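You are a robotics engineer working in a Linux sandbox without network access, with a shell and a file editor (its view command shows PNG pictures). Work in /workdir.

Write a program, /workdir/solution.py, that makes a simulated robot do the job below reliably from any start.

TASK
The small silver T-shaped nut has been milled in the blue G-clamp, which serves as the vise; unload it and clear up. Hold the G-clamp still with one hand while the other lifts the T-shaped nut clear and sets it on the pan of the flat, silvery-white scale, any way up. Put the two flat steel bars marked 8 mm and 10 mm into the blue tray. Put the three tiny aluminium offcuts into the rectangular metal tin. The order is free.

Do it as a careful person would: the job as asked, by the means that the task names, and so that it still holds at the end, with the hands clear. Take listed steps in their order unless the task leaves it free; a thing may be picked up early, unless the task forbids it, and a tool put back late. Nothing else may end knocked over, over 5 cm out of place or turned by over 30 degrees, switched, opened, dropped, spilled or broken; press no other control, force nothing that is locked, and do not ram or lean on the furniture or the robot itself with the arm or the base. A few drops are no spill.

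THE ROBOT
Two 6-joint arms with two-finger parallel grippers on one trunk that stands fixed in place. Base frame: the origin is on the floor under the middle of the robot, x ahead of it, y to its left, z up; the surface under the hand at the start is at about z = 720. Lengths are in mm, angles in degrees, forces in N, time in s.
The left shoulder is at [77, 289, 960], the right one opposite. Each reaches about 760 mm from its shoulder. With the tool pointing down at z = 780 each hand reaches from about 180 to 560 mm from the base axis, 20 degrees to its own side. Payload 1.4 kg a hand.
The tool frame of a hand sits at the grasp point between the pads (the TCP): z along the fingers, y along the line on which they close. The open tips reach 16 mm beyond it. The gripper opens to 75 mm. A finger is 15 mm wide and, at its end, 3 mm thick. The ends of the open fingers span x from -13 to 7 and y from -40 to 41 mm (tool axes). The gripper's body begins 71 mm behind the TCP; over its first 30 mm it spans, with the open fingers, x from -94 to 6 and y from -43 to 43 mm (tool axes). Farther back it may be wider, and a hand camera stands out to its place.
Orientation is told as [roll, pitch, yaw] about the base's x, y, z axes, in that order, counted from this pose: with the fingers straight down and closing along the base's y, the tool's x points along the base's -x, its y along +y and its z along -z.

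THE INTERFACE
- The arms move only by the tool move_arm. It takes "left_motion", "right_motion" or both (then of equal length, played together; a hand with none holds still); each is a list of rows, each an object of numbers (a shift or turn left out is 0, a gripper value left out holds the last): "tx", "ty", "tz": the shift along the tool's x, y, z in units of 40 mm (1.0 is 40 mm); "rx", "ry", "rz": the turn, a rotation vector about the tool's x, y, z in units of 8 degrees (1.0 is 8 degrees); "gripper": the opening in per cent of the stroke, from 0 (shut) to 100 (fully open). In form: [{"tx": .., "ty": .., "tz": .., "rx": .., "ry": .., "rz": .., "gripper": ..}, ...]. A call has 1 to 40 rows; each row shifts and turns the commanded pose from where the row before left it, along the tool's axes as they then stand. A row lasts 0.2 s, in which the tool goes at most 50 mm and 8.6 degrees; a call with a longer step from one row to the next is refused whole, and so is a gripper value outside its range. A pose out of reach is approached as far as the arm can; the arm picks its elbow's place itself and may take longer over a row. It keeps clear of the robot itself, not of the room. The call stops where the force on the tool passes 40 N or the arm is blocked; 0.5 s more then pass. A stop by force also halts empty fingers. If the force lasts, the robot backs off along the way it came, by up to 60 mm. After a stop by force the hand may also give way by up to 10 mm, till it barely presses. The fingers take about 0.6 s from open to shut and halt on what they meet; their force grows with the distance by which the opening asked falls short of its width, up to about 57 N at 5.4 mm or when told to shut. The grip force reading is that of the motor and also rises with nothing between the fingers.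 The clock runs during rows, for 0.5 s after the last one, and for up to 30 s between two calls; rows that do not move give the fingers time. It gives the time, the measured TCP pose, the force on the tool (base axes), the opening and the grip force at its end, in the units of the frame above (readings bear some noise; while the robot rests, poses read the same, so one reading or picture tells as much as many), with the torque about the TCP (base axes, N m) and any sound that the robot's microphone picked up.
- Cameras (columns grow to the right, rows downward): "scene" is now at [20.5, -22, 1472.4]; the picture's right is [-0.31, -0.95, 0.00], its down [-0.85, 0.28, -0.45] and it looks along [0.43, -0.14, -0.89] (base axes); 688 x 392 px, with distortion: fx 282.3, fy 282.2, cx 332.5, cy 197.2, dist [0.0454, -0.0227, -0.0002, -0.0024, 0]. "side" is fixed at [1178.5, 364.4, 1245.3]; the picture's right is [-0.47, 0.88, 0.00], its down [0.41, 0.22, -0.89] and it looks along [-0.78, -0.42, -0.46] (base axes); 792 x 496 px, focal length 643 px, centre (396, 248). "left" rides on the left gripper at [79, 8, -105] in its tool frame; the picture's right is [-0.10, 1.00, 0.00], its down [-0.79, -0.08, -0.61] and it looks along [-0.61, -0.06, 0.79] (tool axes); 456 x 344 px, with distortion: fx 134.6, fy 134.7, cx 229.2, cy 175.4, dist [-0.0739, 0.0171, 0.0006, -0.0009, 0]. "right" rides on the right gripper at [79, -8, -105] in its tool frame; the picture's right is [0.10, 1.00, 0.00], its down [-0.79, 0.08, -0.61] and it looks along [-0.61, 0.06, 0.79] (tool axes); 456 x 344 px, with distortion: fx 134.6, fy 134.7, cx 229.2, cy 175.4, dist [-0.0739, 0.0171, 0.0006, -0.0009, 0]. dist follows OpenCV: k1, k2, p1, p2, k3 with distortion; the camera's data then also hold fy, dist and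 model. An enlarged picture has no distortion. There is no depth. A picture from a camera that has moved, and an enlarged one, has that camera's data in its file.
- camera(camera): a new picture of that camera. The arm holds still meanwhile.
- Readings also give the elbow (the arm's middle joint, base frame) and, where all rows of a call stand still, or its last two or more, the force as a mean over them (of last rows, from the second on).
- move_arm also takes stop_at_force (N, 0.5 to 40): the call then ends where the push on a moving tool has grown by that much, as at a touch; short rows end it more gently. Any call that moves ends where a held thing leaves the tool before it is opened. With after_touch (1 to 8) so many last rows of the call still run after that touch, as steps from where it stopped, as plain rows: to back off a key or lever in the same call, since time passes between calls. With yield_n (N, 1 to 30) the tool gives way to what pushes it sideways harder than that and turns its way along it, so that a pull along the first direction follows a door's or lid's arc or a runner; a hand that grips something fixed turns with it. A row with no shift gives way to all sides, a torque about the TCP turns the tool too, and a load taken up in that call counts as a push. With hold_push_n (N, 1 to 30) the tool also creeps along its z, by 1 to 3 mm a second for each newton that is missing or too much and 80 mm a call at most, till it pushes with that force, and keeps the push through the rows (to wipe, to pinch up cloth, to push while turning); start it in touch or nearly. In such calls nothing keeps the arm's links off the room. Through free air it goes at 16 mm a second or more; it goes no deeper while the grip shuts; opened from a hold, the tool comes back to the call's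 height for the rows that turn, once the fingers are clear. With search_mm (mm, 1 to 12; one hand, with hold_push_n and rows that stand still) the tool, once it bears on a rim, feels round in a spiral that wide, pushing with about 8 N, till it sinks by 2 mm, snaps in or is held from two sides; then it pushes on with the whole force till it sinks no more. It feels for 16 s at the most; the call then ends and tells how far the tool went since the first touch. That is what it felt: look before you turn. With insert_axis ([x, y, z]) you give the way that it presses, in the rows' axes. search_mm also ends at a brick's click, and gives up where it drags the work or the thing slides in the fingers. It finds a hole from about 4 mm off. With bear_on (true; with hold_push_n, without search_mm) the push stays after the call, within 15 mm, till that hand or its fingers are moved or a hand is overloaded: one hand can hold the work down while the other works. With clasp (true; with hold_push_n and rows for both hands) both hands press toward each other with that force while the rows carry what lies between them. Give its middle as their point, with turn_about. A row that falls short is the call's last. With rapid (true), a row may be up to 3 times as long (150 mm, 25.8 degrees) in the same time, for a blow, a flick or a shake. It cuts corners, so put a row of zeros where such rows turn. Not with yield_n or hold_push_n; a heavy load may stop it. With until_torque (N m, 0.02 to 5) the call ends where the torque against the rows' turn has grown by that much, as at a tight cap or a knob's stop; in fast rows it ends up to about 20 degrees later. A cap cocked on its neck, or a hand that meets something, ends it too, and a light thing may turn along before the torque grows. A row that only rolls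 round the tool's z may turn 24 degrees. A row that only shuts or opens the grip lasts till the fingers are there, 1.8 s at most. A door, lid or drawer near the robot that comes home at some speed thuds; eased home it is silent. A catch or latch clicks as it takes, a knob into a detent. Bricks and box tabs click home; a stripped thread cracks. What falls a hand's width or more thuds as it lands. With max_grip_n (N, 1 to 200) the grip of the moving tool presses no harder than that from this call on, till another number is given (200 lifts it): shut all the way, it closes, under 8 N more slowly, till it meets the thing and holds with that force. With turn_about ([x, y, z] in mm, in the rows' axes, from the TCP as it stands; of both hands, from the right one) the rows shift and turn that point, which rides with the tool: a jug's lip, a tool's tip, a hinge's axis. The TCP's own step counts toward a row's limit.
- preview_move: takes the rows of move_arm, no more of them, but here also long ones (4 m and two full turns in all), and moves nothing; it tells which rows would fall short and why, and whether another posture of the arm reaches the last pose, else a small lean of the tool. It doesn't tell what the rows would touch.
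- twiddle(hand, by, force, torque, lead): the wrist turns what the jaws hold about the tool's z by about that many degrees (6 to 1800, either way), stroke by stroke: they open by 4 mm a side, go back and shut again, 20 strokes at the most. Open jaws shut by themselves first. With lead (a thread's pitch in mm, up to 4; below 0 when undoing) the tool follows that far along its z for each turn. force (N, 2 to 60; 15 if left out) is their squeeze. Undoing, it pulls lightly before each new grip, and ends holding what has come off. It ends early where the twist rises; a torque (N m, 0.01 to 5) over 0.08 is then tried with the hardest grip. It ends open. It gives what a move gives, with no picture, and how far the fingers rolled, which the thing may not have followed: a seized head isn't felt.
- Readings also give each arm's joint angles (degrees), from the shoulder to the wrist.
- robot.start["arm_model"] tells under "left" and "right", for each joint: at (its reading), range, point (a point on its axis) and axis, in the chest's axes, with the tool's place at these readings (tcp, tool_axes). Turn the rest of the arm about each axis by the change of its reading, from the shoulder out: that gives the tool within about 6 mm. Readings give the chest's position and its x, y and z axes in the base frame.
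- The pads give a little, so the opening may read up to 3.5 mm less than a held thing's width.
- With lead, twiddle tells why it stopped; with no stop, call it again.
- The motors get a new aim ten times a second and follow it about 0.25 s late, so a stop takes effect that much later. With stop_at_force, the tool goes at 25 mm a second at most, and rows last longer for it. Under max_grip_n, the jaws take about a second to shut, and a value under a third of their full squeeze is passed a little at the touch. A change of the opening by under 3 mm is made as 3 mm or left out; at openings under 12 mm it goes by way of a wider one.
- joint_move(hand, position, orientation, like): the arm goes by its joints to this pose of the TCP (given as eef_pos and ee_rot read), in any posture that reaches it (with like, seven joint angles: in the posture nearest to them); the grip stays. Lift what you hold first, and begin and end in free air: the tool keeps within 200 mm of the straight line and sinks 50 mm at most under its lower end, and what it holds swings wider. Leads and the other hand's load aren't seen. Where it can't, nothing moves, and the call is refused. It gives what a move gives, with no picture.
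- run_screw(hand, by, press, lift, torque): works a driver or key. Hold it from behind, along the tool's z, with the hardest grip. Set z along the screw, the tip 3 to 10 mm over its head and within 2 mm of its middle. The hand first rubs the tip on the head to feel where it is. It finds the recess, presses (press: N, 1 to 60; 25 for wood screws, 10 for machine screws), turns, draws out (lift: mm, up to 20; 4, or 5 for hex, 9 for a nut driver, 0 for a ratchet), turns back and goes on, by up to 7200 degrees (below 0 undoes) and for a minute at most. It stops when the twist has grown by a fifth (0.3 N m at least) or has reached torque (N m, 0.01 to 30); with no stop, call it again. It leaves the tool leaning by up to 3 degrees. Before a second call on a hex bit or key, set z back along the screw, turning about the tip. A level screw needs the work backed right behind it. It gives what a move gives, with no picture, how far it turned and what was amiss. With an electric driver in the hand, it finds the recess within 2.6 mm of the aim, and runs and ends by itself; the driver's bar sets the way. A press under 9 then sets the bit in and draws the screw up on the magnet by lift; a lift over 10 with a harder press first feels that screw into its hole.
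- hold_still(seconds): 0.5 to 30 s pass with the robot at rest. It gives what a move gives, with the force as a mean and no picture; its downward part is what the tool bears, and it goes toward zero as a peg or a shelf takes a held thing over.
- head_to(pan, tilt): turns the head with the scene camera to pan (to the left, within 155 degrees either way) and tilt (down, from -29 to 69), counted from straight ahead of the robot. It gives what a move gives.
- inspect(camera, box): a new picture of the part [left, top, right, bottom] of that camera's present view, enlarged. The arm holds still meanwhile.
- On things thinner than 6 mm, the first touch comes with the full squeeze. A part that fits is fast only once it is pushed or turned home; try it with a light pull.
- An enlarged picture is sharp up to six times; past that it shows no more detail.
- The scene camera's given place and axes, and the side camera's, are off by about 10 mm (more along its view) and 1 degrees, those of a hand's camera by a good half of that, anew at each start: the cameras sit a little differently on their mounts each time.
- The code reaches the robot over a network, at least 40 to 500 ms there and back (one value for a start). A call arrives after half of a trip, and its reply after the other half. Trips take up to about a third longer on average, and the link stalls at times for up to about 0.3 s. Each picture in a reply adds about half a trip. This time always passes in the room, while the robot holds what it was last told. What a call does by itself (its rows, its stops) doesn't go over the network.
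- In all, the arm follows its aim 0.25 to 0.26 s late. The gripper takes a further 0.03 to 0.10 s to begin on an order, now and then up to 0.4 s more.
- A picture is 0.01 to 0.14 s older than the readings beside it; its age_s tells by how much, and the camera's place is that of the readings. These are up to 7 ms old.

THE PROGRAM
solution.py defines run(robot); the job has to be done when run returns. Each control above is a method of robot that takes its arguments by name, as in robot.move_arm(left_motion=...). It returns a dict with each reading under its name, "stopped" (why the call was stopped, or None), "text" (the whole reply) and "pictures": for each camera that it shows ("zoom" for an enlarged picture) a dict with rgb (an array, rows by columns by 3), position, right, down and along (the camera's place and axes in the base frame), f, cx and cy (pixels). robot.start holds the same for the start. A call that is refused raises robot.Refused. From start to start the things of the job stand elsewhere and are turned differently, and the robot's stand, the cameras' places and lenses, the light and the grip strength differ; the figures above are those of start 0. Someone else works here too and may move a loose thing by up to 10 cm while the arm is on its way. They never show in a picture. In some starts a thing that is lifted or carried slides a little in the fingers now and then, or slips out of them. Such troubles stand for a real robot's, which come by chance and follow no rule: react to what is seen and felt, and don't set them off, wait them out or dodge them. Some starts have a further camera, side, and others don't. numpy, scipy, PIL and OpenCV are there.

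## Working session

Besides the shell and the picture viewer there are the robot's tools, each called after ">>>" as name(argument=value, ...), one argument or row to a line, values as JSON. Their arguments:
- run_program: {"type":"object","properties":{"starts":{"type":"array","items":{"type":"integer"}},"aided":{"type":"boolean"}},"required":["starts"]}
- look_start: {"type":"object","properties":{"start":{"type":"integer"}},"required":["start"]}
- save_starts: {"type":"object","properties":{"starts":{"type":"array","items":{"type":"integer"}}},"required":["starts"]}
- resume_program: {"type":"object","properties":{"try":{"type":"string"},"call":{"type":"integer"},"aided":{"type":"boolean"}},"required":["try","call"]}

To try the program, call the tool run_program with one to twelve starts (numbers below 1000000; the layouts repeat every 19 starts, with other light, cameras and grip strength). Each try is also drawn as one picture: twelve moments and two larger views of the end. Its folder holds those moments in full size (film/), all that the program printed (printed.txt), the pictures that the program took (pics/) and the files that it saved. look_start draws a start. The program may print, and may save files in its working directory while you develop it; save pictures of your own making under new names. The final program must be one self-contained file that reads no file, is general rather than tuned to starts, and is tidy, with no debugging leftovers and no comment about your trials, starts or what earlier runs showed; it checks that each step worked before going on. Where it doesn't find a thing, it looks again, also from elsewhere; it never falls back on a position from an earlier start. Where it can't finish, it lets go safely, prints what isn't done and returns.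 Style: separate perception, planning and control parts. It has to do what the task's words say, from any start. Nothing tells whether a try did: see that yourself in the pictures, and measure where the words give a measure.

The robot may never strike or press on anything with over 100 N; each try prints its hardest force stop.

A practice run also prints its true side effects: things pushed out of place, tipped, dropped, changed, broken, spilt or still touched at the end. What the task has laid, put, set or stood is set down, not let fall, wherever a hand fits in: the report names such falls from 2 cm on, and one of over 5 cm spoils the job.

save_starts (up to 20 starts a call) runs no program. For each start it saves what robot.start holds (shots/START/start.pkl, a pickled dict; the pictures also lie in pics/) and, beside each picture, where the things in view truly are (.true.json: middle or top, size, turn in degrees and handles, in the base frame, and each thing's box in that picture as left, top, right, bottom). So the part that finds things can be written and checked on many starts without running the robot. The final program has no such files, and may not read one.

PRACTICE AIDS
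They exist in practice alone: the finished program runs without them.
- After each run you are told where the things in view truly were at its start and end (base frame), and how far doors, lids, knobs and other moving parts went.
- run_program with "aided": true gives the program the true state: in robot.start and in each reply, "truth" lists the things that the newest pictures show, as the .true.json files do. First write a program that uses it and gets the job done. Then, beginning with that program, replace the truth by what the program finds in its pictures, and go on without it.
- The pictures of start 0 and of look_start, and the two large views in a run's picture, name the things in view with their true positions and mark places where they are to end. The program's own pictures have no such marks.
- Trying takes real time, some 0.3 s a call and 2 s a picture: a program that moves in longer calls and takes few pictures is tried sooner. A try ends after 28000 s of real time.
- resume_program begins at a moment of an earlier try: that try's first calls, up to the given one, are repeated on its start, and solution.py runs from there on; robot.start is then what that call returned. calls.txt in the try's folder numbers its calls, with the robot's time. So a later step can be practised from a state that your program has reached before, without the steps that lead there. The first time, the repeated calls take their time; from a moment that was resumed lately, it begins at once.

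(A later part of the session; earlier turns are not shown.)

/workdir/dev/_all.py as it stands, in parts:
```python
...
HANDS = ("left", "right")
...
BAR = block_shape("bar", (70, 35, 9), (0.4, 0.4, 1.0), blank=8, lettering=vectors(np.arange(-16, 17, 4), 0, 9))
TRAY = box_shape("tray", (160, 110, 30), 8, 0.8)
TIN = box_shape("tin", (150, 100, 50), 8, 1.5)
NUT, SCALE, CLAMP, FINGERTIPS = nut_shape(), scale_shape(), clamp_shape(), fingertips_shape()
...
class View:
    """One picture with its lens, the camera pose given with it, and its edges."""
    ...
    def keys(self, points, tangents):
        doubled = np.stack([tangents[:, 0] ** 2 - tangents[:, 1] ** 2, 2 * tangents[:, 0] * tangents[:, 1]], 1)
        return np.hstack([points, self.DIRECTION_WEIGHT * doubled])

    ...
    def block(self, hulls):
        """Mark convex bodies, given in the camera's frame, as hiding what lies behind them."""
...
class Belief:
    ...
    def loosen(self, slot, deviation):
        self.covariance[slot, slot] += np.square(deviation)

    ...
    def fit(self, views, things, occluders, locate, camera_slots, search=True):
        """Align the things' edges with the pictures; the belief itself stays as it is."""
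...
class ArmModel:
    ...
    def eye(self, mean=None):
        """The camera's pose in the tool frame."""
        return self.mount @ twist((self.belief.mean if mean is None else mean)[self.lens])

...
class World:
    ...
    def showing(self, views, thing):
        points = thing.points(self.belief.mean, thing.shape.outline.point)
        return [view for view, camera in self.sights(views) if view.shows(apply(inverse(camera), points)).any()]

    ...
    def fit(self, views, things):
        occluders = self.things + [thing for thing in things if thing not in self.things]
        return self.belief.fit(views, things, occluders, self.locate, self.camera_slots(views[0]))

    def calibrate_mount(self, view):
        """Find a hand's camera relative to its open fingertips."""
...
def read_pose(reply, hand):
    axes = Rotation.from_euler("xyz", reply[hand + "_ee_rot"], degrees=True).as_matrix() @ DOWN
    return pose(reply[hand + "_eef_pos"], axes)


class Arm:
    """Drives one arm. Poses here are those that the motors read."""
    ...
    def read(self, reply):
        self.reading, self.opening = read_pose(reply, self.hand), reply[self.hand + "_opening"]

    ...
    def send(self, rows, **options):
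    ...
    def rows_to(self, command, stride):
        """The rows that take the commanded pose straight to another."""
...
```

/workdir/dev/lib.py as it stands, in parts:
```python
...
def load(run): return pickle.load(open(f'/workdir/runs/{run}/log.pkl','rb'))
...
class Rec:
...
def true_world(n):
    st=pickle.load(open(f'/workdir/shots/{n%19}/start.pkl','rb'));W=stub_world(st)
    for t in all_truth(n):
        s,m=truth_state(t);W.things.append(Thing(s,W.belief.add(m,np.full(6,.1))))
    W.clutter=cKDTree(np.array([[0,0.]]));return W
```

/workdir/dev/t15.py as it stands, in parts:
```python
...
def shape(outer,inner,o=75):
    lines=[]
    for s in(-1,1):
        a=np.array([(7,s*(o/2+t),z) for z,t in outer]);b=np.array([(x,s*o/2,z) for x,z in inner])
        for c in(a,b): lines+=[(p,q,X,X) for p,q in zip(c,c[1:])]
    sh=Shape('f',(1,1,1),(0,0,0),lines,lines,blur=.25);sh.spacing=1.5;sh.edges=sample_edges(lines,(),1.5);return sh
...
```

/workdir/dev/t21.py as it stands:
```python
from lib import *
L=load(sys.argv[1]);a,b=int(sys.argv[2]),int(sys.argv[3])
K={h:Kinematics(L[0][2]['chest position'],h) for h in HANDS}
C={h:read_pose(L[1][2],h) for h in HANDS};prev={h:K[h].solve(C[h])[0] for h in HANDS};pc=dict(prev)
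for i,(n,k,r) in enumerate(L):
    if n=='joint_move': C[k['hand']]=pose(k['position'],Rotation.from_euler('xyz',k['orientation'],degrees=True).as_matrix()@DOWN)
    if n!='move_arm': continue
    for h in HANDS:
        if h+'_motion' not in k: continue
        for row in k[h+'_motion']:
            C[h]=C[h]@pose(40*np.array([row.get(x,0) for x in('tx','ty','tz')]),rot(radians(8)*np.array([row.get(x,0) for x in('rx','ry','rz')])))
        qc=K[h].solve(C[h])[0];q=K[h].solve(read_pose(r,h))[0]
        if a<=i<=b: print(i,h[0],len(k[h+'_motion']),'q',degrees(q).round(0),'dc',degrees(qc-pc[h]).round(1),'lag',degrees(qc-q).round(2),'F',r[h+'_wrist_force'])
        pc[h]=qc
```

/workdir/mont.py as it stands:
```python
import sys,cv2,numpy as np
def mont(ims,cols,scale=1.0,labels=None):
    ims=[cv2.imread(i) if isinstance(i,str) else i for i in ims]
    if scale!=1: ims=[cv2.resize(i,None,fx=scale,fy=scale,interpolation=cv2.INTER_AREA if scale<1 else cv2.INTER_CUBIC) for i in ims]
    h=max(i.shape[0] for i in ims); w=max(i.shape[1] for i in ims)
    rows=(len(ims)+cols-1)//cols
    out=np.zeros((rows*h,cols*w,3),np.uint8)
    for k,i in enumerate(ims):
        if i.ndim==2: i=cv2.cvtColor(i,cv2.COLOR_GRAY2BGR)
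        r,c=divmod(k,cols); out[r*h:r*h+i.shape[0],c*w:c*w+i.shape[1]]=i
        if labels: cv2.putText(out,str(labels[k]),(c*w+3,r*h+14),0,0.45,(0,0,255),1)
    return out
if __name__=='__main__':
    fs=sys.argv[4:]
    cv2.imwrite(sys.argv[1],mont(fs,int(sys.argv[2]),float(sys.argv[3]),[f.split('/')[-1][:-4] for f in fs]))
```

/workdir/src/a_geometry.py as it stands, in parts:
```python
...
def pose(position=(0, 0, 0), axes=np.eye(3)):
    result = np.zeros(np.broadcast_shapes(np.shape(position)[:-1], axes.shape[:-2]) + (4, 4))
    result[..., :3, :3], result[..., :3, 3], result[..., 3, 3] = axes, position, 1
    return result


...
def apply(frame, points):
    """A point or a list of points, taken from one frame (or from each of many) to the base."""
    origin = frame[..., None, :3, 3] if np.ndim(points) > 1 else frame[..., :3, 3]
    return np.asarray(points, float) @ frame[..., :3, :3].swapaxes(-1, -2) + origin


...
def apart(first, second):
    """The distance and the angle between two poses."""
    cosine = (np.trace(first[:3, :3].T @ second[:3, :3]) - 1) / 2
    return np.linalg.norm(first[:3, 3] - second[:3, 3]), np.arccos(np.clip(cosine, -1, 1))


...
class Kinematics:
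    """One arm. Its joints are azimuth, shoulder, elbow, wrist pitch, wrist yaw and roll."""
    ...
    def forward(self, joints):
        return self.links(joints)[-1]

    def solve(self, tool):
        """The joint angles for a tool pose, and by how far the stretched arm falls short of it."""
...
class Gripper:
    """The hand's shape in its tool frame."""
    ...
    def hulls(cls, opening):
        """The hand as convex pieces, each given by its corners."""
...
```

>>> run_program(
  starts=[0],
  aided=true,
)

```text
start 0: the program ran to its end; ended at 226 s after 117 calls; force stops 1, the hardest at 40 N; side effects: parallel is still touched; picture: runs/010_start0/film.png
truly, at the start (base frame, mm): g clamp middle [550.0, -82.0, 733.0], turned 0.0 degrees; t-slot nut middle [602.0, -95.0, 729.0], turned -90.0 degrees; parts scale pan top [510.0, -414.0, 738.0], turned 0.0 degrees; steel parallel middle [402.0, 53.0, 725.0], turned -115.0 degrees; hardware tray middle [460.0, -247.0, 735.0], turned 0.0 degrees; steel parallel middle [597.0, -236.0, 724.0], turned -91.0 degrees; aluminium offcut middle [643.0, 269.0, 726.0], turned -75.0 degrees; offcut tin middle [539.0, 296.0, 745.0], turned 100.0 degrees; aluminium offcut middle [547.0, 82.0, 726.0], turned -79.0 degrees; aluminium offcut middle [591.0, 15.0, 726.0], turned 165.0 degrees; parts scale middle [510.0, -432.0, 729.0], turned 0.0 degrees; spanner middle [710.0, -182.0, 725.0], turned -78.0 degrees; parts scale tare button middle [565.0, -518.0, 739.0], slid to -0.0 (shut 0.0, open 2.0)
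truly, at the end (base frame, mm): g clamp middle [550.0, -82.0, 733.0], turned 0.0 degrees; t-slot nut middle [602.0, -95.0, 729.0], turned -90.0 degrees; parts scale pan top [510.0, -414.0, 738.0], turned 0.0 degrees; steel parallel middle [402.0, 53.0, 725.0], turned -115.0 degrees; hardware tray middle [449.0, -248.0, 735.0], turned 0.0 degrees; steel parallel middle [603.0, -244.0, 724.0], turned -91.0 degrees; aluminium offcut middle [547.0, 260.0, 730.0], turned -164.0 degrees; offcut tin middle [539.0, 296.0, 745.0], turned 100.0 degrees; aluminium offcut middle [537.0, 295.0, 730.0], turned -92.0 degrees; aluminium offcut middle [534.0, 335.0, 730.0], turned -101.0 degrees; spanner middle [710.0, -182.0, 725.0], turned -78.0 degrees; parts scale middle [510.0, -432.0, 729.0], turned 0.0 degrees; parts scale tare button middle [565.0, -518.0, 739.0], slid to -0.0 (shut 0.0, open 2.0); chip brush middle [850.0, -202.0, 728.0], turned -98.0 degrees
truly, parts that move: parts scale tare button slides from 0 (shut) to 2 (open) mm: -0 at the start, -0 to -0 on the way, -0 at the end
placed offcut 0.09
placed offcut 0.77
placed offcut 0.44
Trouble: the bar is not where it was
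over()
    ~~~~~~~~~~~~^^
  File "/workdir/dev/_all.py", line 1468, in recover
    hand.park()
    ~~~~~~~~~^^
  File "/workdir/dev/_all.py", line 1398, in park
    self.travel(self.model.tool(self.arm.parking))
    ~~~~~~~~~~~^^^^^^^^^^^^^^^^^^^^^^^^^^^^^^^^^^^
  File "/workdir/dev/dbg.py", line 43, in new
    r=old(s,*a,**k)
  File "/workdir/dev/_all.py", line 1394, in travel
    self.arm.follow(self.model.reading(route), opening=opening)
    ~~~~~~~~~~~~~~~^^^^^^^^^^^^^^^^^^^^^^^^^^^^^^^^^^^^^^^^^^^^
  File "/workdir/dev/_all.py", line 1328, in follow
    self.send(rows)
    ~~~~~~~~~^^^^^^
  File "/workdir/dev/_all.py", line 1302, in send
    raise Trouble(f"the {self.hand} arm {reply['stopped']}")
lib.Trouble: the right arm stopped in row 5 (right hand): the force on the tool passed its limit at 40 N (the readings are from after the stop); the commanded pose is now the measured one
```

```bash
cd /workdir && cut -c1-200 runs/010_start0/dbg.txt | grep -v '^  ' | head -100
```

```text
[6 9s]  travel left to [ 60.  550.7 999.2] err [-0.5 -2.  -0.2] open 75.0
[7 14s]  travel right to [  60.  -550.7  999.2] err [-1.4  1.5 -0.1] open 75.0
[22 15s]   accept scale 0.94 
[22 15s] find scale [ 527. -422.]
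[22 15s]   accept tray 0.86 (12.6 5.4 1°)
[22 15s] find tray [ 473. -242.](12.6 5.4 1°)
[22 15s]   accept clamp 0.90 (9.7 5.1 1°)
[22 15s] find clamp [560. -77.](9.7 5.1 1°)
[22 15s]   accept tin 0.79 (1.8 9.2 1°)
[22 15s] find tin [541. 305.](1.8 9.2 1°)
[22 15s]   accept nut 0.81 (6.5 6.7 -0°)
[22 15s] find nut [609. -88.](6.5 6.7 -0°)
[22 15s]   accept bar 0.89 (8.0 6.6 1°)
[22 15s]   accept bar 0.86 (4.1 5.1 1°)
[22 15s] find bar [ 605. -229.](8.0 6.8 1°) [406.  58.](4.1 5.1 1°)
[22 15s]   accept offcut 0.96 (4.7 7.2 -0°)
[22 15s]   accept offcut 0.95 (4.0 9.5 2°)
[22 15s]   accept offcut 0.92 (5.3 7.4 0°)
[22 15s] find offcut [552.  89.](4.7 7.4 -0°) [647. 279.](4.1 9.7 2°) [596.  22.](5.3 7.4 0°)
[23 40s]  travel left to [510.7 120.4 881.9] err [-0.8  0.   0. ] open 75.0
[25 40s] observe left scale 0.87/22 tray 0.97/53(3.0 -0.3 0°) clamp 0.77/221(4.2 -0.5 0°) tin 0.87/168(3.1 3.7 0°) bar 0.91/48(3.4 0.2 0°) bar 0.94/137(2.5 0.1 0°) offcut 0.74/87(3.3 0.9 -1°) offcut 0
[26 45s]  travel left to [500.2 340.7 877.9] err [-1.4  0.4 -1.1] open 75.0
[28 45s] observe left tray 0.73/17(3.4 -1.1 0°) clamp 0.59/15(4.0 -1.0 0°) tin 0.93/286(1.6 2.7 1°) bar 0.73/83(2.0 -0.9 0°) offcut 1.00/12(2.7 0.2 -1°) offcut 0.71/39(3.4 2.0 1°) offcut 0.93/17(3.1 0
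[29 51s]  travel left to [452.5 -68.  850.1] err [-2.4  2.  -2.8] open 75.0
[31 51s] observe left scale 0.82/33(3.3 1.4 1°) tray 0.94/139(2.7 -1.4 1°) clamp 0.81/407(2.8 -0.9 0°) nut 0.69/117(2.5 -0.1 -1°) bar 0.85/132(3.1 -0.4 1°) bar 0.86/14(0.6 -1.2 0°) offcut 0.81/80(1.2 
[32 61s]  travel left to [ 71.1 538.6 999.7] err [-2.1 -3.5 -0.5] open 75.0
[33 66s]  travel right to [ 473.6 -323.5  886.3] err [1.5 1.1 0.6] open 75.0
[35 66s] observe right scale 0.94/308(-2.0 -2.8 0°) tray 0.96/257(-1.8 -4.5 0°) clamp 0.58/221(-0.5 -4.6 -0°) nut 0.62/90(-0.9 -4.1 -1°) bar 0.75/104(-1.5 -4.4 0°) offcut 0.81/29(-1.0 -3.7 -0°)
[36 71s]  travel right to [ 423.3 -272.1  884.4] err [-0.2 -1.2 -0.2] open 75.0
[38 71s] observe right scale 1.00/95(-2.7 -3.2 0°) tray 0.94/274(-2.4 -4.5 -0°) clamp 0.64/243(-0.9 -4.7 -0°) tin 0.42/26(-0.7 -0.9 0°) nut 0.47/86(-1.2 -4.4 -1°) bar 0.73/181(-2.2 -4.5 0°) offcut 0.7
[39 78s]  travel right to [455.6 -61.7 856.2] err [-0.8 -0.8 -3. ] open 75.0
[41 78s] observe right scale 1.00/25(-2.7 -3.6 0°) tray 0.94/122(-2.5 -5.0 -0°) clamp 0.75/418(-1.2 -5.1 -0°) tin 0.30/5(-1.2 -1.3 0°) nut 0.66/94(-1.5 -4.7 -1°) bar 0.95/157(-2.3 -4.9 0°) bar 0.46/25
[42 88s]  travel right to [  63.4 -536.2 1000.1] err [-0.  -3.3  2.3] open 75.0
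[42 88s] TAKE offcut left c0.0 l17 r0 s0 m31 o49 w25
[43 96s]  travel left to [542.7  77.7 810.5] err [ 0.4 -1.9  1.5] open 49.0
[45 96s] observe left clamp 0.54/140(-1.2 -5.1 -0°) tin 0.98/55(-1.2 -1.2 0°) nut 0.72/100(-1.7 -4.6 -1°) offcut 0.83/99(-1.4 -3.7 -1°) offcut 0.82/29(0.3 -2.5 1°) offcut 0.94/91(-1.4 -4.2 -1°)
[46 99s]   step left to [542.7  77.9 766.5] err [-1.8 -1.4 -1.1] ang 0.4 open 49.0
[47 99s] observe left clamp 0.68/72(-1.3 -5.1 -0°) offcut 0.87/52(-1.5 -3.7 -1°) offcut 0.87/42(0.2 -2.4 1°) offcut 0.79/47(-1.5 -4.1 -0°)
[48 101s]   step left to [542.6  77.9 754.5] err [ 0.2  0.2 -0.6] ang 0.2 open 49.0
[49 103s]   step left to [542.6  77.8 745.7] err [-1.2 -0.6 -0.7] ang 0.2 open 49.0
[50 104s]   step left to [543.1  78.1 738.9] err [-0.   1.2  1. ] ang 0.3 open 49.0
[51 106s] grip left 0 -> 25.0
[52 108s]   step left to [546.2  76.7 812.3] err [-1.2  1.1 -3.7] ang 0.4 open 25.0
[52 108s] SET tin c0.0 [0. 1. 5.]
[53 111s]  travel left to [534.1 295.1 815.6] err [-0.4 -0.6 -1.8] open 25.0
[54 111s] observe left clamp 0.53/7(-1.2 -5.1 -0°) tin 0.97/108(-1.1 -1.2 0°) offcut 0.79/42(-1.4 -4.1 -0°)
[55 113s]   step left to [534.3 295.  788.6] err [-1.3 -1.1 -2.7] ang 0.2 open 25.0
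[56 114s]   step left to [534.8 295.5 762.7] err [-1.9 -0.9 -1.8] ang 0.1 open 25.0
[57 116s]   step left to [535.3 295.7 752. ] err [-1.  -0.3 -1.7] ang 0.4 open 25.0
[58 117s]   step left to [535.3 295.6 745.1] err [-1.2 -0.9 -0.9] ang 0.1 open 25.0
[59 119s] grip left 41 -> 41.0
[60 121s]   step left to [534.  294.2 815.2] err [-1.8 -0.1 -1. ] ang 0.0 open 41.0
[61 122s]  travel left to [581.1 280.9 824.6] err [ 1.9 -1.4  2.5] open 75.0
[63 122s] observe left tin 0.34/122(-1.1 -1.2 0°) offcut 0.20/39(0.4 -2.6 1°)
[63 122s] PRINT placed offcut 0.09
[63 122s] TAKE offcut left c0.0 l22 r0 s0 m8 o46 w22
[64 127s]  travel left to [640.  265.5 810.6] err [ 1.4 -2.2  2.5] open 46.0
[66 127s] observe left tin 1.00/59(-0.8 -1.0 0°) offcut 0.84/100(0.6 -2.4 0°) offcut 1.00/6(-0.4 -0.7 0°)
[67 130s]   step left to [640.2 265.7 766.6] err [-1.1 -0.3 -6.5] ang 0.6 open 46.0
[68 130s] observe left tin 1.00/27(-0.9 -0.9 0°) offcut 0.79/23(0.4 -2.3 0°)
[69 132s]   step left to [640.  265.8 754.6] err [-2.1 -0.5 -1.9] ang 0.6 open 46.0
[70 134s]   step left to [640.9 266.  746.4] err [ 3.8 -0.8  4.4] ang 0.9 open 46.0
[71 135s]   step left to [639.7 266.3 738.2] err [ 0.9 -1.5  1.2] ang 0.5 open 46.0
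[72 137s] grip left 0 -> 22.0
[73 139s]   step left to [638.7 267.8 810.7] err [ 3.2 -0.8 12.3] ang 1.4 open 22.0
[73 139s] SET tin c0.6 [-38.   0.   5.]
[74 145s]  travel left to [543.4 261.1 815.7] err [-1.7 -1.2 -2. ] open 22.0
[75 145s] observe left clamp 0.56/29(-1.2 -4.9 -0°) tin 0.90/62(-0.9 -0.9 0°) nut 0.36/16(-1.7 -4.5 -1°) bar 0.88/38(-2.3 -3.7 -0°) offcut 0.48/19(-1.4 -4.0 -0°) offcut 0.83/48(-0.4 -1.2 -0°)
[76 148s]   step left to [543.4 261.1 788.7] err [-2.6 -1.  -1.3] ang 0.2 open 22.0
[77 149s]   step left to [544.4 261.5 762.2] err [-5.6 -0.5 -3.2] ang 0.8 open 22.0
[78 151s]   step left to [545.6 261.6 752.3] err [-0.6 -0.9 -0.7] ang 0.1 open 21.8
[79 152s]   step left to [544.9 261.7 745. ] err [-0.1 -0.2 -0.5] ang 0.3 open 21.8
[80 153s] grip left 38 -> 37.8
[81 156s]   step left to [544.8 261.5 816.5] err [-1.3  0.2 -2. ] ang 0.3 open 37.8
[82 159s]  travel left to [577.9 248.5 852.6] err [-0.6 -0.9 -0.3] open 74.8
[84 159s] observe left clamp 0.73/11(-1.3 -4.9 -0°) tin 0.99/136(-1.0 -0.9 0°) offcut 0.72/45(-1.5 -4.0 -0°) offcut 0.96/94(-0.4 -1.4 -0°)
[84 159s] PRINT placed offcut 0.77
[84 159s]   accept offcut 0.77 (-0.9 -2.1 -1°)
[84 159s] TAKE offcut left c0.2 l27 r0 s1 m9 o44 w21
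[85 166s]  travel left to [585.2  12.  810.6] err [ 0.2 -3.6  1.5] open 44.8
[87 166s] observe left clamp 0.72/292(-1.4 -5.0 -0°) nut 0.64/173(-2.0 -4.5 -1°) bar 0.92/60(-2.6 -4.8 0°) offcut 0.85/101(-1.6 -4.0 -0°)
[88 169s]   step left to [585.1  12.  766.6] err [-1.4  0.1 -1. ] ang 0.4 open 44.8
[89 169s] observe left clamp 0.60/107(-1.5 -5.0 -0°) nut 0.83/117(-2.1 -4.5 -1°) offcut 0.89/52(-1.7 -4.0 -1°)
[90 171s]   step left to [585.   12.  754.6] err [ 0.  -1.9  0.8] ang 0.4 open 44.8
[91 172s]   step left to [585.   12.7 745.3] err [-2.4 -0.8 -3.7] ang 0.4 open 44.8
[92 174s]   step left to [585.9  12.8 739.5] err [ 1.9 -2.9  1.4] ang 0.8 open 44.8
[93 175s]   step left to [584.8  13.6 737. ] err [ 2.5 -2.7  3.4] ang 1.0 open 45.0
[94 176s]   step left to [584.8  13.6 735.7] err [ 1.2 -2.5  3.6] ang 0.6 open 44.8
[95 178s] grip left 0 -> 20.8
[96 180s]   step left to [585.6  10.5 811. ] err [ 1.7 -1.5  6.9] ang 1.0 open 20.8
[96 180s] SET tin c0.7 [40. -1.  6.]
[97 184s]  travel left to [531.9 329.3 816.4] err [-3.9 -2.4 -2.5] open 20.8
[98 184s] observe left tin 0.99/72(-1.4 -0.6 0°) offcut 0.75/61(-0.9 -1.0 -0°) offcut 0.86/62(-1.4 -1.7 -1°)
[99 187s]   step left to [531.8 329.7 789.4] err [-1.2 -1.8 -3.1] ang 0.2 open 20.8
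[100 188s]   step left to [532.3 330.4 763.6] err [-0.8 -1.8 -2. ] ang 0.2 open 20.8
[101 189s]   step left to [532.4 330.8 752.9] err [ 0.3 -1.1 -2.2] ang 0.2 open 20.8
[102 191s]   step left to [532.1 330.8 746.2] err [ 1.5 -1.1 -0.5] ang 0.4 open 20.8
[103 192s] grip left 37 -> 36.8
[104 194s]   step left to [533.4 329.8 816.9] err [-0.5  0.5 -2.3] ang 0.6 open 36.8
[105 199s]  travel left to [576.5 330.7 844.2] err [-1.6 -1.8 -1.5] open 74.8
```

```bash
cd /workdir && cut -c1-240 runs/010_start0/dbg.txt | sed -n '101,118p'; python3 dev/t21.py 010_start0 104 120; python3 mont.py v/a.png 1 1 runs/010_start0/ob_063.jpg runs/010_start0/ob_11*.jpg
```

```text
[107 199s] observe left tin 0.99/135(-1.7 -0.5 0°) offcut 0.86/116(-1.2 -0.9 -1°) offcut 0.83/118(-1.6 -1.6 -1°)
[107 199s] PRINT placed offcut 0.44
[107 199s]   accept offcut 0.44 (-0.5 -1.6 -1°)
[108 208s]  travel left to [ 70.1 538.1 999.4] err [ 2.3 -3.8 -1.7] open 74.8
[108 208s] TAKE bar right c0.0 l20 r0 s0 m2 o58 w34
[109 215s]  travel right to [ 594.  -242.5  810.5] err [-3.2 -0.4 -4.3] open 58.0
[111 215s] observe right scale 0.80/20(-2.9 -3.5 0°) tray 0.55/160(-2.7 -4.5 -0°) clamp 0.24/113(-1.3 -4.3 -0°) nut 0.26/68(-1.7 -3.9 -1°) bar 0.57/198(-2.4 -4.4 0°) offcut 0.00/3(-1.1 -1.0 -1°) offcut 0.00/3(-0.1 -1.0 -1°)
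[112 219s]   step right to [ 594.6 -242.4  763.5] err [-2.6 -1.3 -6.6] ang 1.1 open 58.0
[113 219s] observe right scale 0.14/7(-3.2 -3.7 0°) tray 0.53/43(-3.0 -4.6 -0°) clamp 0.36/74(-1.6 -4.3 -0°) nut 0.63/76(-2.0 -3.9 -1°) bar 0.28/82(-2.5 -4.5 0°)
[113 219s] PRINT Trouble: the bar is not where it was
[114 221s] grip left 89 -> 74.8
[115 222s] grip right 72 -> 72.0
[117 225s] STOPPED move_arm stopped in row 5 (right hand): the force on the tool passed its limit at 40 N (the readings are from after the stop); the commanded pose is now the measured one
[117 225s] Traceback (most recent call last):
  File "/workdir/dev/_all.py", line 1450, in run
    if not self.work():
           ~~~~~~~~~^^
  File "/workdir/dev/_all.py", line 1496, in work
104 l 6 q [ -1.  50.  70.  55.  29. -77.] dc [-0.1 -8.4 -4.8 11.7 -0.1 -0.2] lag [ 0.12 -1.43  0.17 -0.12  0.28  0.09] F [1.0, -0.8, -2.5]
105 l 20 q [ 4. 63. 38. 65.  0.  0.] dc [  5.1  16.1 -34.4  11.7 -29.1  78.1] lag [ 0.38  1.73 -2.6   1.59 -0.32  0.8 ] F [-8.1, -1.5, -0.4]
108 l 24 q [90.  4. 96. 80. -0. -1.] dc [ 86.2 -60.9  59.6  13.6  -0.1  -1.2] lag [ 0.51  0.06 -0.87  0.87  0.01  0.45] F [0.7, 3.5, 2.0]
109 r 29 q [  4.  72.  30.  74.  22. -79.] dc [ 94.3  68.8 -66.9  -5.3  22.2 -79.2] lag [ 0.16  1.28 -2.36  1.19  0.36 -0.42] F [-6.6, -0.7, -1.6]
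112 r 5 q [  4.  79.  26.  71.  22. -79.] dc [-0.2  4.8  0.3 -6.2  0.3 -0.2] lag [ 0.08 -1.09  1.91 -1.92  0.35 -0.23] F [-37.3, -1.6, 1.2]
114 l 1 q [90.  4. 96. 80. -0. -0.] dc [0. 0. 0. 0. 0. 0.] lag [ 0.51  0.01 -0.91  0.85  0.11  0.35] F [0.6, 0.5, 0.0]
115 r 1 q [  4.  79.  28.  70.  22. -79.] dc [0. 0. 0. 0. 0. 0.] lag [ 0.09 -1.32 -0.3  -1.26  0.44 -0.29] F [10.7, 0.5, -1.9]
117 r 32 q [  3.  78.  26.  72.  22. -79.] dc [-94.1 -73.6  67.5  11.4 -22.9  79.9] lag [-93.07 -74.19  69.23   8.68 -22.52  79.45] F [-33.6, -0.9, -1.2]
```

View /workdir/v/a.png

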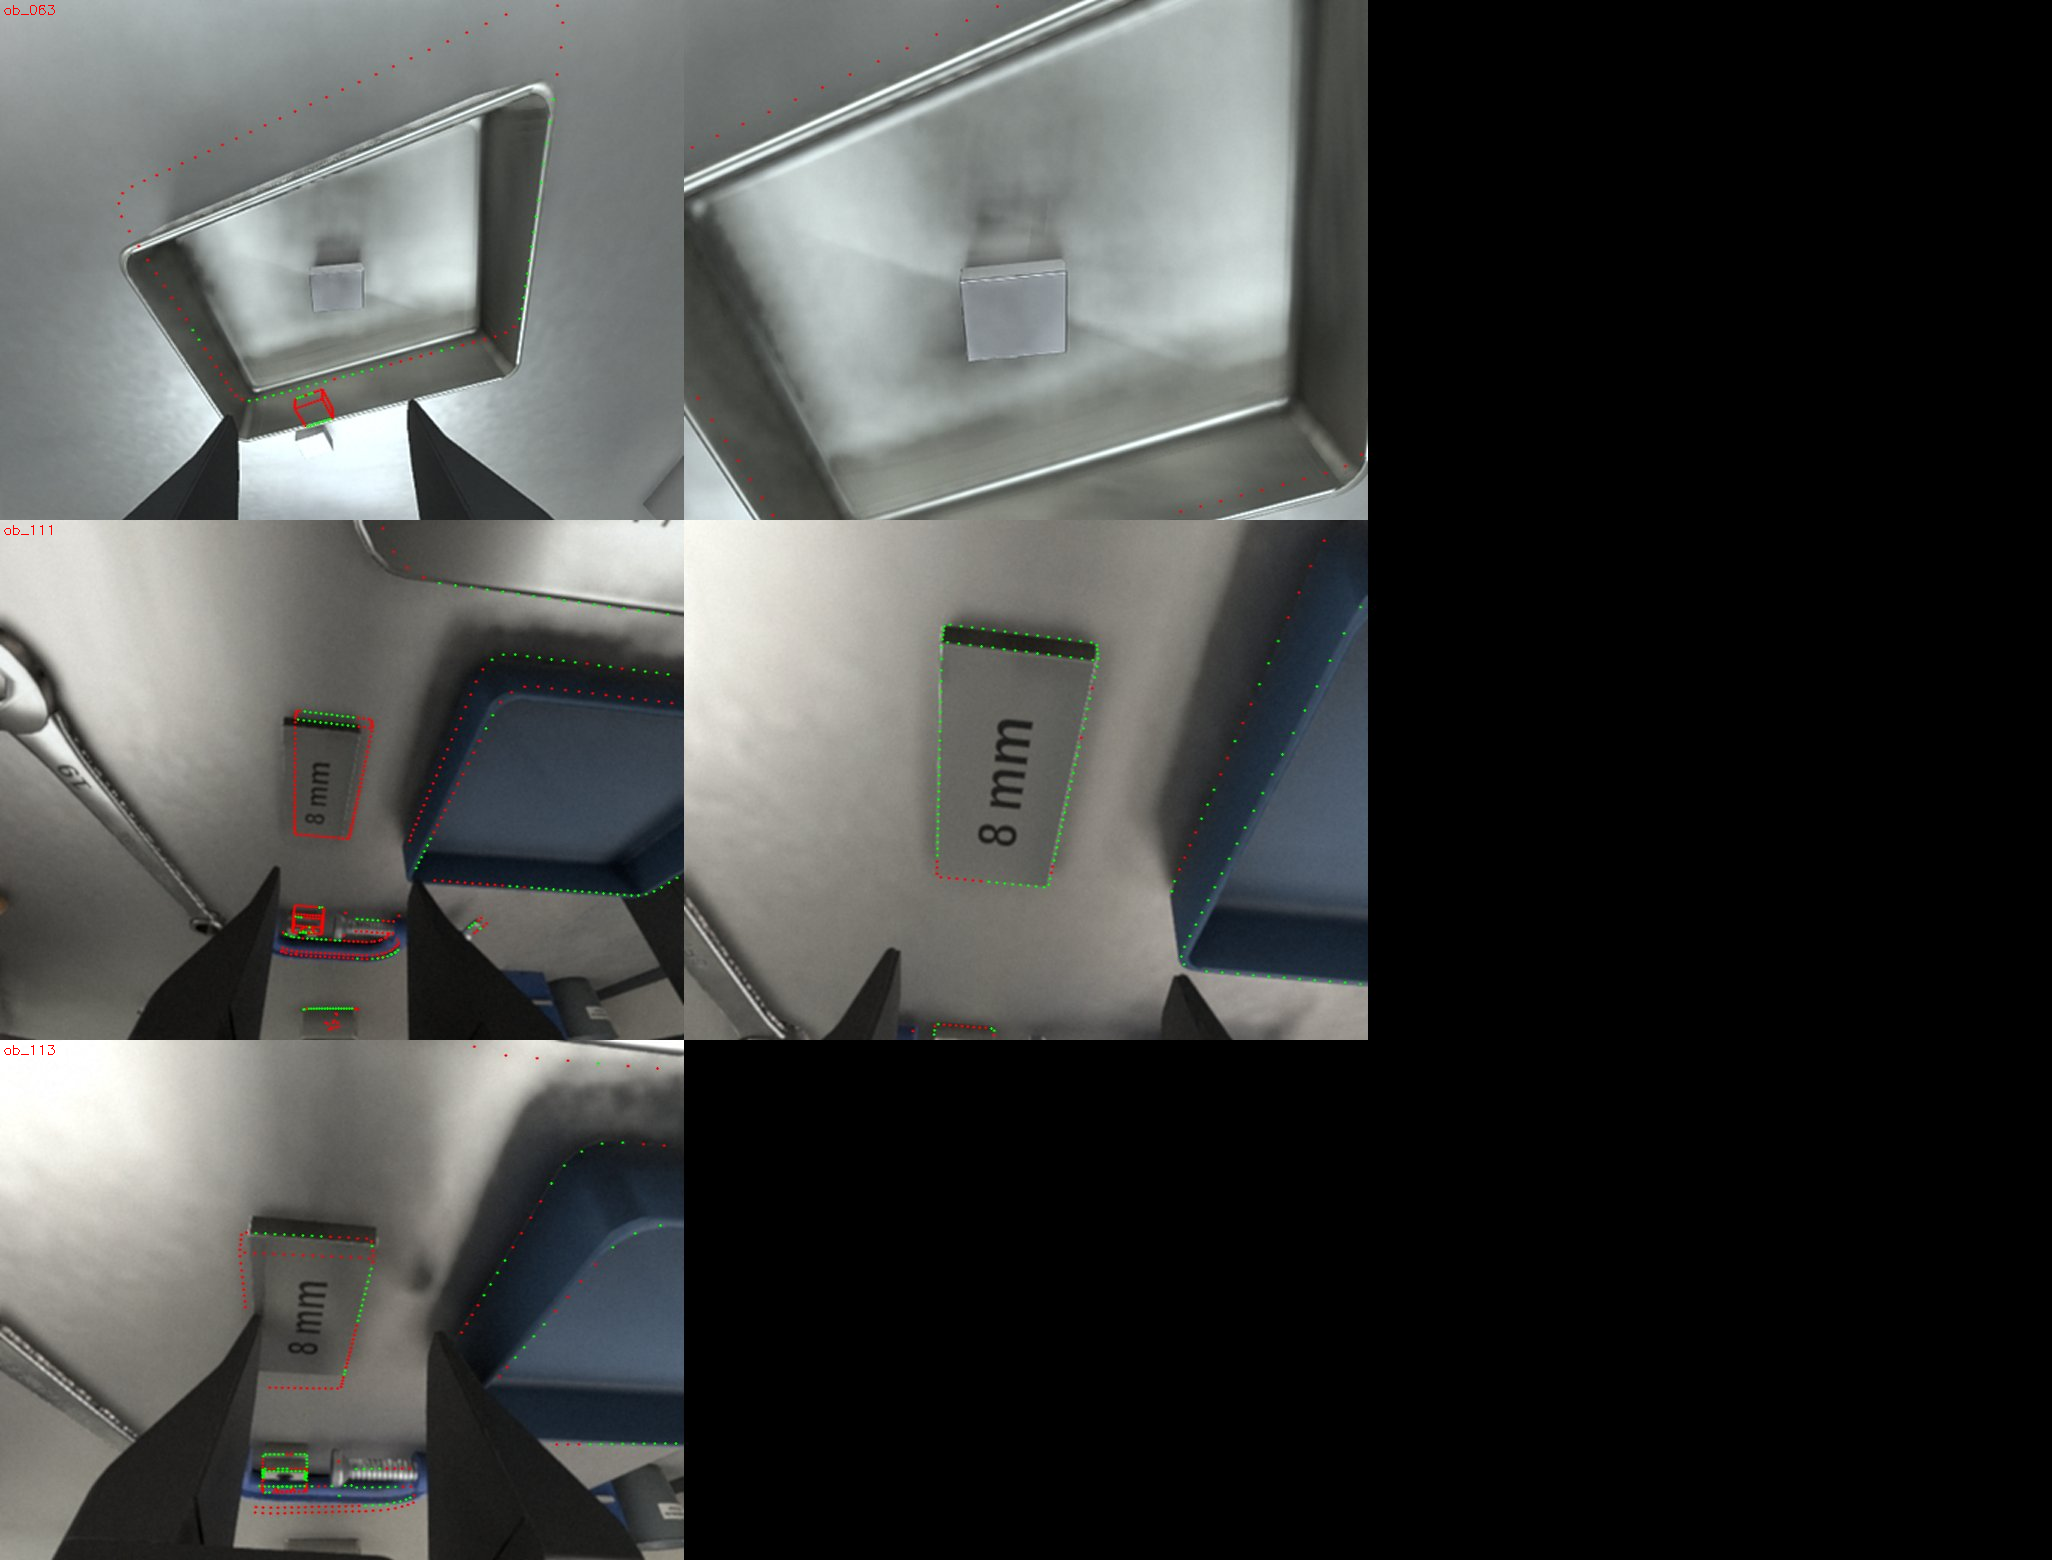

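```bash
cd /workdir && cat > dev/t22.py <<'E'
from lib import *
L=load(sys.argv[1]);a,b=int(sys.argv[2]),int(sys.argv[3])
K={h:Kinematics(L[0][2]['chest position'],h) for h in HANDS}
def cam(p): return pose(p['position'],np.array([p['right'],p['down'],p['along']]).T)
M={h:inverse(read_pose(L[0][2],h))@cam(L[0][2]['pictures'][h]) for h in HANDS}
for i,(n,k,r) in enumerate(L):
    if 'left_eef_pos' in r: R={h:read_pose(r,h) for h in HANDS}
    if n=='inspect' and k['camera'] in HANDS and a<=i<=b:
        h=k['camera'];p=r['pictures']['zoom'];T=cam(p)@inverse(M[h])
        print(i,h[0],'J3 %.0f'%degrees(K[h].solve(T)[0][2]),(T-R[h])[:3,3].round(1),'%.2f'%degrees(apart(T,R[h])[1]),p.get('age_s'),end=' | ' if L[i+1][0]=='inspect' else '\n')
E
python3 dev/t22.py 010_start0 0 120; python3 dev/t21.py 010_start0 60 62; sed -n '60,64p;108,118p' runs/010_start0/calls.txt | cut -c1-150; python3 - <<'E'
import pickle
L=pickle.load(open('/workdir/runs/010_start0/log.pkl','rb'))
print(L[61][2]['text'][:900]); print(L[62][2].keys(), L[62][2]['text'][:500])
E
```

```text
4 l J3 90 [ 0.  -0.  -0.2] 0.16 0.102 | 5 r J3 92 [ 0.  0. -0.] 0.00 0.106
24 l J3 42 [-0.3  0.2 -0.5] 0.00 0.092 | 25 l J3 42 [-0.3  0.2 -0.5] 0.00 0.121
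27 l J3 81 [ 0.4  0.1 -0.3] 0.00 0.112 | 28 l J3 81 [ 0.4  0.1 -0.3] 0.00 0.11
30 l J3 81 [-0.1 -0.4 -0.7] 0.00 0.091 | 31 l J3 81 [-0.1 -0.4 -0.7] 0.26 0.1
34 r J3 73 [-0.2 -0.4  0.1] 0.00 0.095 | 35 r J3 73 [-0.2 -0.4  0. ] 0.00 0.117
37 r J3 105 [0.3 0.6 0.2] 0.00 0.102 | 38 r J3 105 [0.3 0.6 0.2] 0.00 0.103
40 r J3 106 [-0.3 -0.3  0.7] 0.00 0.091 | 41 r J3 106 [-0.3 -0.3  0.7] 0.00 0.119
44 l J3 53 [-0.  -0.1 -0.2] 0.00 0.098 | 45 l J3 53 [ 0.1 -0.1 -0.2] 0.00 0.11
47 l J3 57 [-0.5  0.5 -1. ] 0.32 0.117
54 l J3 83 [-0.2  0.2 -0.5] 0.47 0.097
62 l J3 36 [-4.   0.1 -1.4] 0.92 0.107 | 63 l J3 36 [-3.3  0.1 -0.9] 0.59 0.112
65 l J3 33 [-0.6  0.  -0.6] 0.00 0.098 | 66 l J3 33 [-0.6  0.  -0.6] 0.00 0.11
68 l J3 37 [-2.4  0.4 -3.2] 0.29 0.09
75 l J3 73 [ 0.3  0.6 -0.3] 0.56 0.105
83 l J3 38 [-0.   0.3 -0.7] 0.27 0.121 | 84 l J3 38 [-0.   0.3 -0.7] 0.76 0.112
86 l J3 31 [ 0.3 -0.3 -1.1] 0.00 0.105 | 87 l J3 31 [ 0.3 -0.3 -1.1] 0.00 0.11
89 l J3 38 [-0.4 -0.1 -0.2] 0.00 0.107
98 l J3 70 [-0.2 -0.5 -0.5] 0.52 0.093
106 l J3 38 [-0.1 -0.  -0.1] 0.49 0.098 | 107 l J3 38 [-0.1  0.1 -0.1] 0.68 0.096
110 r J3 30 [0.2 0.5 1.1] 0.42 0.12 | 111 r J3 29 [1.9 0.7 3.4] 0.13 0.112
113 r J3 26 [-14.1  -0.5 -20.7] 3.57 0.115
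60 l 6 q [-0. 43. 84. 32. -1.  2.] dc [-0.1 -9.5 -4.1 11.9 -0.1 -0.2] lag [ 0.21 -0.5  -1.22  0.87 -0.07  0.26] F [-0.4, -1.1, -3.8]
61 l 3 q [-2. 67. 35. 65. -0.  1.] dc [ -2.1  26.4 -49.   33.    1.4  -2.3] lag [-0.12  1.25 -0.76  0.92  0.45 -0.35] F [-14.2, 1.0, -1.0]
60 120.8 s move_arm
61 122.3 s move_arm
62 122.7 s inspect
63 123.3 s inspect
64 126.7 s move_arm
108 207.9 s move_arm
109 214.7 s move_arm
110 215.1 s inspect
111 215.7 s inspect
112 218.8 s move_arm
113 219.6 s inspect
114 221.2 s move_arm
115 222.3 s move_arm
116 223.4 s joint_move
117 225.3 s move_arm
time_s: 122.3
left_eef_pos: [585.9, 280.4, 825.6]
left_ee_rot: [0.1, -12.9, -2.9]
left_wrist_force: [-14.2, 1.0, -1.0]
left_ft_torque: [-0.04, -0.06, -0.06]
left_opening: 75.0
left_grasp_force: 0.1
left_joint angles: [2.2, 67.1, 0.0, 35.0, 64.9, 90.0, -0.7]
left_elbow: [322.9, 290.0, 1062.9]
right_eef_pos: [59.6, -553.1, 1002.1]
right_ee_rot: [0.0, -1.0, -90.0]
right_wrist_force: [0.0, -1.8, -0.2]
right_ft_torque: [-0.03, 0.04, -0.02]
right_opening: 75.0
right_grasp_force: 0.1
right_joint angles: [-90.1, 4.7, 0.0, 94.5, 79.8, 90.0, -0.1]
right_elbow: [59.7, -342.1, 1222.9]
left joints allow a turn about the tool's z of: [120.0, -120.0]
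chest position: [0.0, -0.0, 960.0]
chest axes: [[1.0, 0.0, 0.0], [0.0, 1.0, 0.0], [0.0, 0.0, 1.0]]
head pan, tilt: [0.0, 58.0]
dict_keys(['stopped', 'text', '1.58 times; it has an f, cx and cy of its own', 'truth', 'pictures']) 1.58 times; it has an f, cx and cy of its own
```

```bash
cd /workdir && cat > dev/t23.py <<'E'
from lib import *
L=load(sys.argv[1]);n=int(sys.argv[2])
for i in map(int,sys.argv[3:]):
    W=true_world(n);h=L[i][1]['camera'];m=W.models[h]
    W.calibrate_mount(View(L[4+(h=='right')][2]['pictures']['zoom'],h))
    W.belief.covariance[np.r_[m.offsets,m.sag,m.stand]]=0;W.belief.covariance[:,np.r_[m.offsets,m.sag,m.stand]]=0
    W.belief.loosen(m.wander,[12,12,12,.06,.06,.06])
    v=View(L[i][2]['pictures']['zoom'],h);v.block([apply(inverse(m.eye()),x) for x in Gripper.hulls(75)])
    th=[t for t in W.things if W.showing([v],t) and t.shape in (TIN,TRAY,CLAMP,SCALE,BAR)]
    f=max((W.fit([v],th) for _ in range(3)),key=lambda f:sum(f.support[t]*f.extent[t] for t in th))
    w=f.mean[m.wander];print(i,degrees(m.kinematics.solve(v.given@inverse(m.mount))[0]).round(),w[:3].round(1),degrees(w[3:]).round(1),[(t.shape.name,round(f.support[t],2)) for t in th if f.extent[t]>20])
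E
python3 dev/t23.py 010_start0 0 24 27 54 62 63 65 75 83 98 106 34 37 40 110 111 113
```

```text
24 [-22.  57.  42.  73.  -1.   1.] [-1.   5.9  1.2] [1.2 1.7 1.7] [('clamp', np.float64(0.72)), ('scale', np.float64(0.88)), ('bar', np.float64(0.88)), ('tray', np.float64(0.9)), ('bar', np.float64(0.91)), ('tin', np.float64(0.82))]
27 [  5.  35.  81.  52. -13.  56.] [-3.2 -1.7  1.1] [-0.9  2.4  1.4] [('bar', np.float64(0.65)), ('tin', np.float64(0.9))]
54 [-0. 43. 83. 33. -1.  3.] [-1.8 -2.4 -1. ] [-0.6  2.2  1.8] [('tin', np.float64(0.86))]
62 [-2. 67. 36. 65.  0.  1.] [-11.5   1.5 -12.8] [0.1 6.8 0.5] [('tin', np.float64(0.98))]
63 [-2. 67. 36. 65.  0.  1.] [-7.1  0.8 -0.1] [-0.3  0.5  0.4] [('tin', np.float64(1.0))]
65 [ -4.  71.  33.  52.   7. -18.] [-2.9 -1.  -4. ] [0.9 0.8 0.6] [('tin', np.float64(1.0))]
75 [ -2.  49.  73.  49. -22.  72.] [-3.7  1.   0.8] [-0.1  2.9  1.5] [('clamp', np.float64(0.23)), ('bar', np.float64(0.88)), ('tin', np.float64(0.88))]
83 [-6. 63. 38. 65. -0.  1.] [-4.2  2.8  2.4] [-0.9  1.9  0.4] [('clamp', np.float64(0.48)), ('tin', np.float64(1.0))]
98 [ -2.  51.  70.  57.  29. -78.] [-0.6 -1.4  1.7] [0.4 1.3 0.2] [('tin', np.float64(0.89))]
106 [ 4. 63. 38. 65.  0.  0.] [ 0.  -2.2  2.1] [-0.4  3.4  0.5] [('tin', np.float64(1.0))]
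34 [-3. 39. 73. 62.  0.  2.] [-2.7 -0.5  3. ] [-1.6  3.4  6.8] [('clamp', np.float64(0.59)), ('scale', np.float64(0.88)), ('tray', np.float64(0.93)), ('bar', np.float64(0.72))]
37 [  3.  17. 105.  45.  15. -48.] [-0.1 -1.5  0.8] [-3.3  1.7  6.2] [('clamp', np.float64(0.66)), ('scale', np.float64(0.97)), ('tray', np.float64(0.96)), ('bar', np.float64(0.91)), ('tin', np.float64(0.58))]
40 [ 37.  26. 106.  13. -23.  40.] [ 0.7 -8.6 -6.3] [-7.9  1.7  4.7] [('clamp', np.float64(0.69)), ('scale', np.float64(0.97)), ('bar', np.float64(0.12)), ('tray', np.float64(0.93)), ('bar', np.float64(0.92))]
110 [  4.  72.  30.  74.  22. -79.] [-9.6  0.6 -7.3] [-2.4  1.4  5.2] [('clamp', np.float64(0.44)), ('tray', np.float64(0.57)), ('bar', np.float64(0.62))]
111 [  4.  72.  29.  74.  22. -79.] [-5.   0.8 -3.9] [-2.3  0.6  6.2] [('tray', np.float64(0.75)), ('bar', np.float64(0.86))]
113 [  4.  81.  26.  72.  22. -79.] [-0.9  1.6  7.9] [-1.8 -1.5  5.8] [('clamp', np.float64(0.62)), ('tray', np.float64(0.7)), ('bar', np.float64(0.8))]
```

```bash
cd /workdir && cat > solution.py <<'E'
import sys
sys.path.insert(0, '/workdir/dev')
from lib import *


def run(robot):
    R=Rec(robot);reply=R.hold_still(seconds=0.5)
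    A={h:Arm(R,h,reply) for h in HANDS};f=open('dbg.txt','w')
    def go(a,q,n):
        q0=a.kinematics.solve(a.command)[0];rows=[]
        for s in np.linspace(0,1,n+1)[1:]: rows+=a.rows_to(a.kinematics.forward(q0+(q-q0)*s),45)
        try: a.send(rows)
        except Trouble as e: print(e,file=f)
    for h in HANDS:
        a=A[h];K=a.kinematics
        for pitch in (165,135):
          for j3 in (55,45,38,33,28):
            for n in (3,12):
                j2=(78 if pitch==165 else 88)-(j3-14)/2-8
                q=radians([0,j2,j3,pitch-j2-j3,0,0])
                go(a,q+radians([0,-20,40,-20,0,0]),14)
                go(a,q,n)
                E=[(a.reading-a.command)[[0,2],3].round()];F=[R.log[-1][2][h+'_wrist_force'][0]]
                for k in range(5):
                    r=R.hold_still(seconds=0.5);a.read(r);E.append((a.reading-a.command)[[0,2],3].round());F.append(r[h+'_wrist_force'][0])
                print(h[0],pitch,j3,n,'z%d'%a.command[2,3],' '.join('%d,%d'%tuple(e) for e in E),' F',np.round(F),file=f)
        go(a,radians([60*K.side,10,95,70,0,0]),20)
    f.close()
E
```

```text
(no output)
```

>>> run_program(
  starts=[0],
  aided=true,
)

```text
start 0: the program ran to its end; ended at 537 s after 285 calls; force stops 0; side effects: none; picture: runs/011_start0/film.png
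truly, at the start (base frame, mm): g clamp middle [550.0, -82.0, 733.0], turned 0.0 degrees; t-slot nut middle [602.0, -95.0, 729.0], turned -90.0 degrees; parts scale pan top [510.0, -414.0, 738.0], turned 0.0 degrees; steel parallel middle [402.0, 53.0, 725.0], turned -115.0 degrees; hardware tray middle [460.0, -247.0, 735.0], turned 0.0 degrees; steel parallel middle [597.0, -236.0, 724.0], turned -91.0 degrees; aluminium offcut middle [643.0, 269.0, 726.0], turned -75.0 degrees; offcut tin middle [539.0, 296.0, 745.0], turned 100.0 degrees; aluminium offcut middle [547.0, 82.0, 726.0], turned -79.0 degrees; aluminium offcut middle [591.0, 15.0, 726.0], turned 165.0 degrees; parts scale middle [510.0, -432.0, 729.0], turned 0.0 degrees; spanner middle [710.0, -182.0, 725.0], turned -78.0 degrees; parts scale tare button middle [565.0, -518.0, 739.0], slid to -0.0 (shut 0.0, open 2.0)
truly, at the end (base frame, mm): g clamp middle [550.0, -82.0, 733.0], turned 0.0 degrees; t-slot nut middle [602.0, -95.0, 729.0], turned -90.0 degrees; parts scale pan top [510.0, -414.0, 738.0], turned 0.0 degrees; steel parallel middle [402.0, 53.0, 725.0], turned -115.0 degrees; hardware tray middle [460.0, -247.0, 735.0], turned 0.0 degrees; steel parallel middle [597.0, -236.0, 724.0], turned -91.0 degrees; aluminium offcut middle [643.0, 269.0, 726.0], turned -75.0 degrees; offcut tin middle [539.0, 296.0, 745.0], turned 100.0 degrees; aluminium offcut middle [547.0, 82.0, 726.0], turned -79.0 degrees; aluminium offcut middle [591.0, 15.0, 726.0], turned 165.0 degrees; parts scale middle [510.0, -432.0, 729.0], turned 0.0 degrees; parts scale tare button middle [565.0, -518.0, 739.0], slid to -0.0 (shut 0.0, open 2.0)
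truly, parts that move: parts scale tare button slides from 0 (shut) to 2 (open) mm: -0 at the start, -0 to -0 on the way, -0 at the end
```

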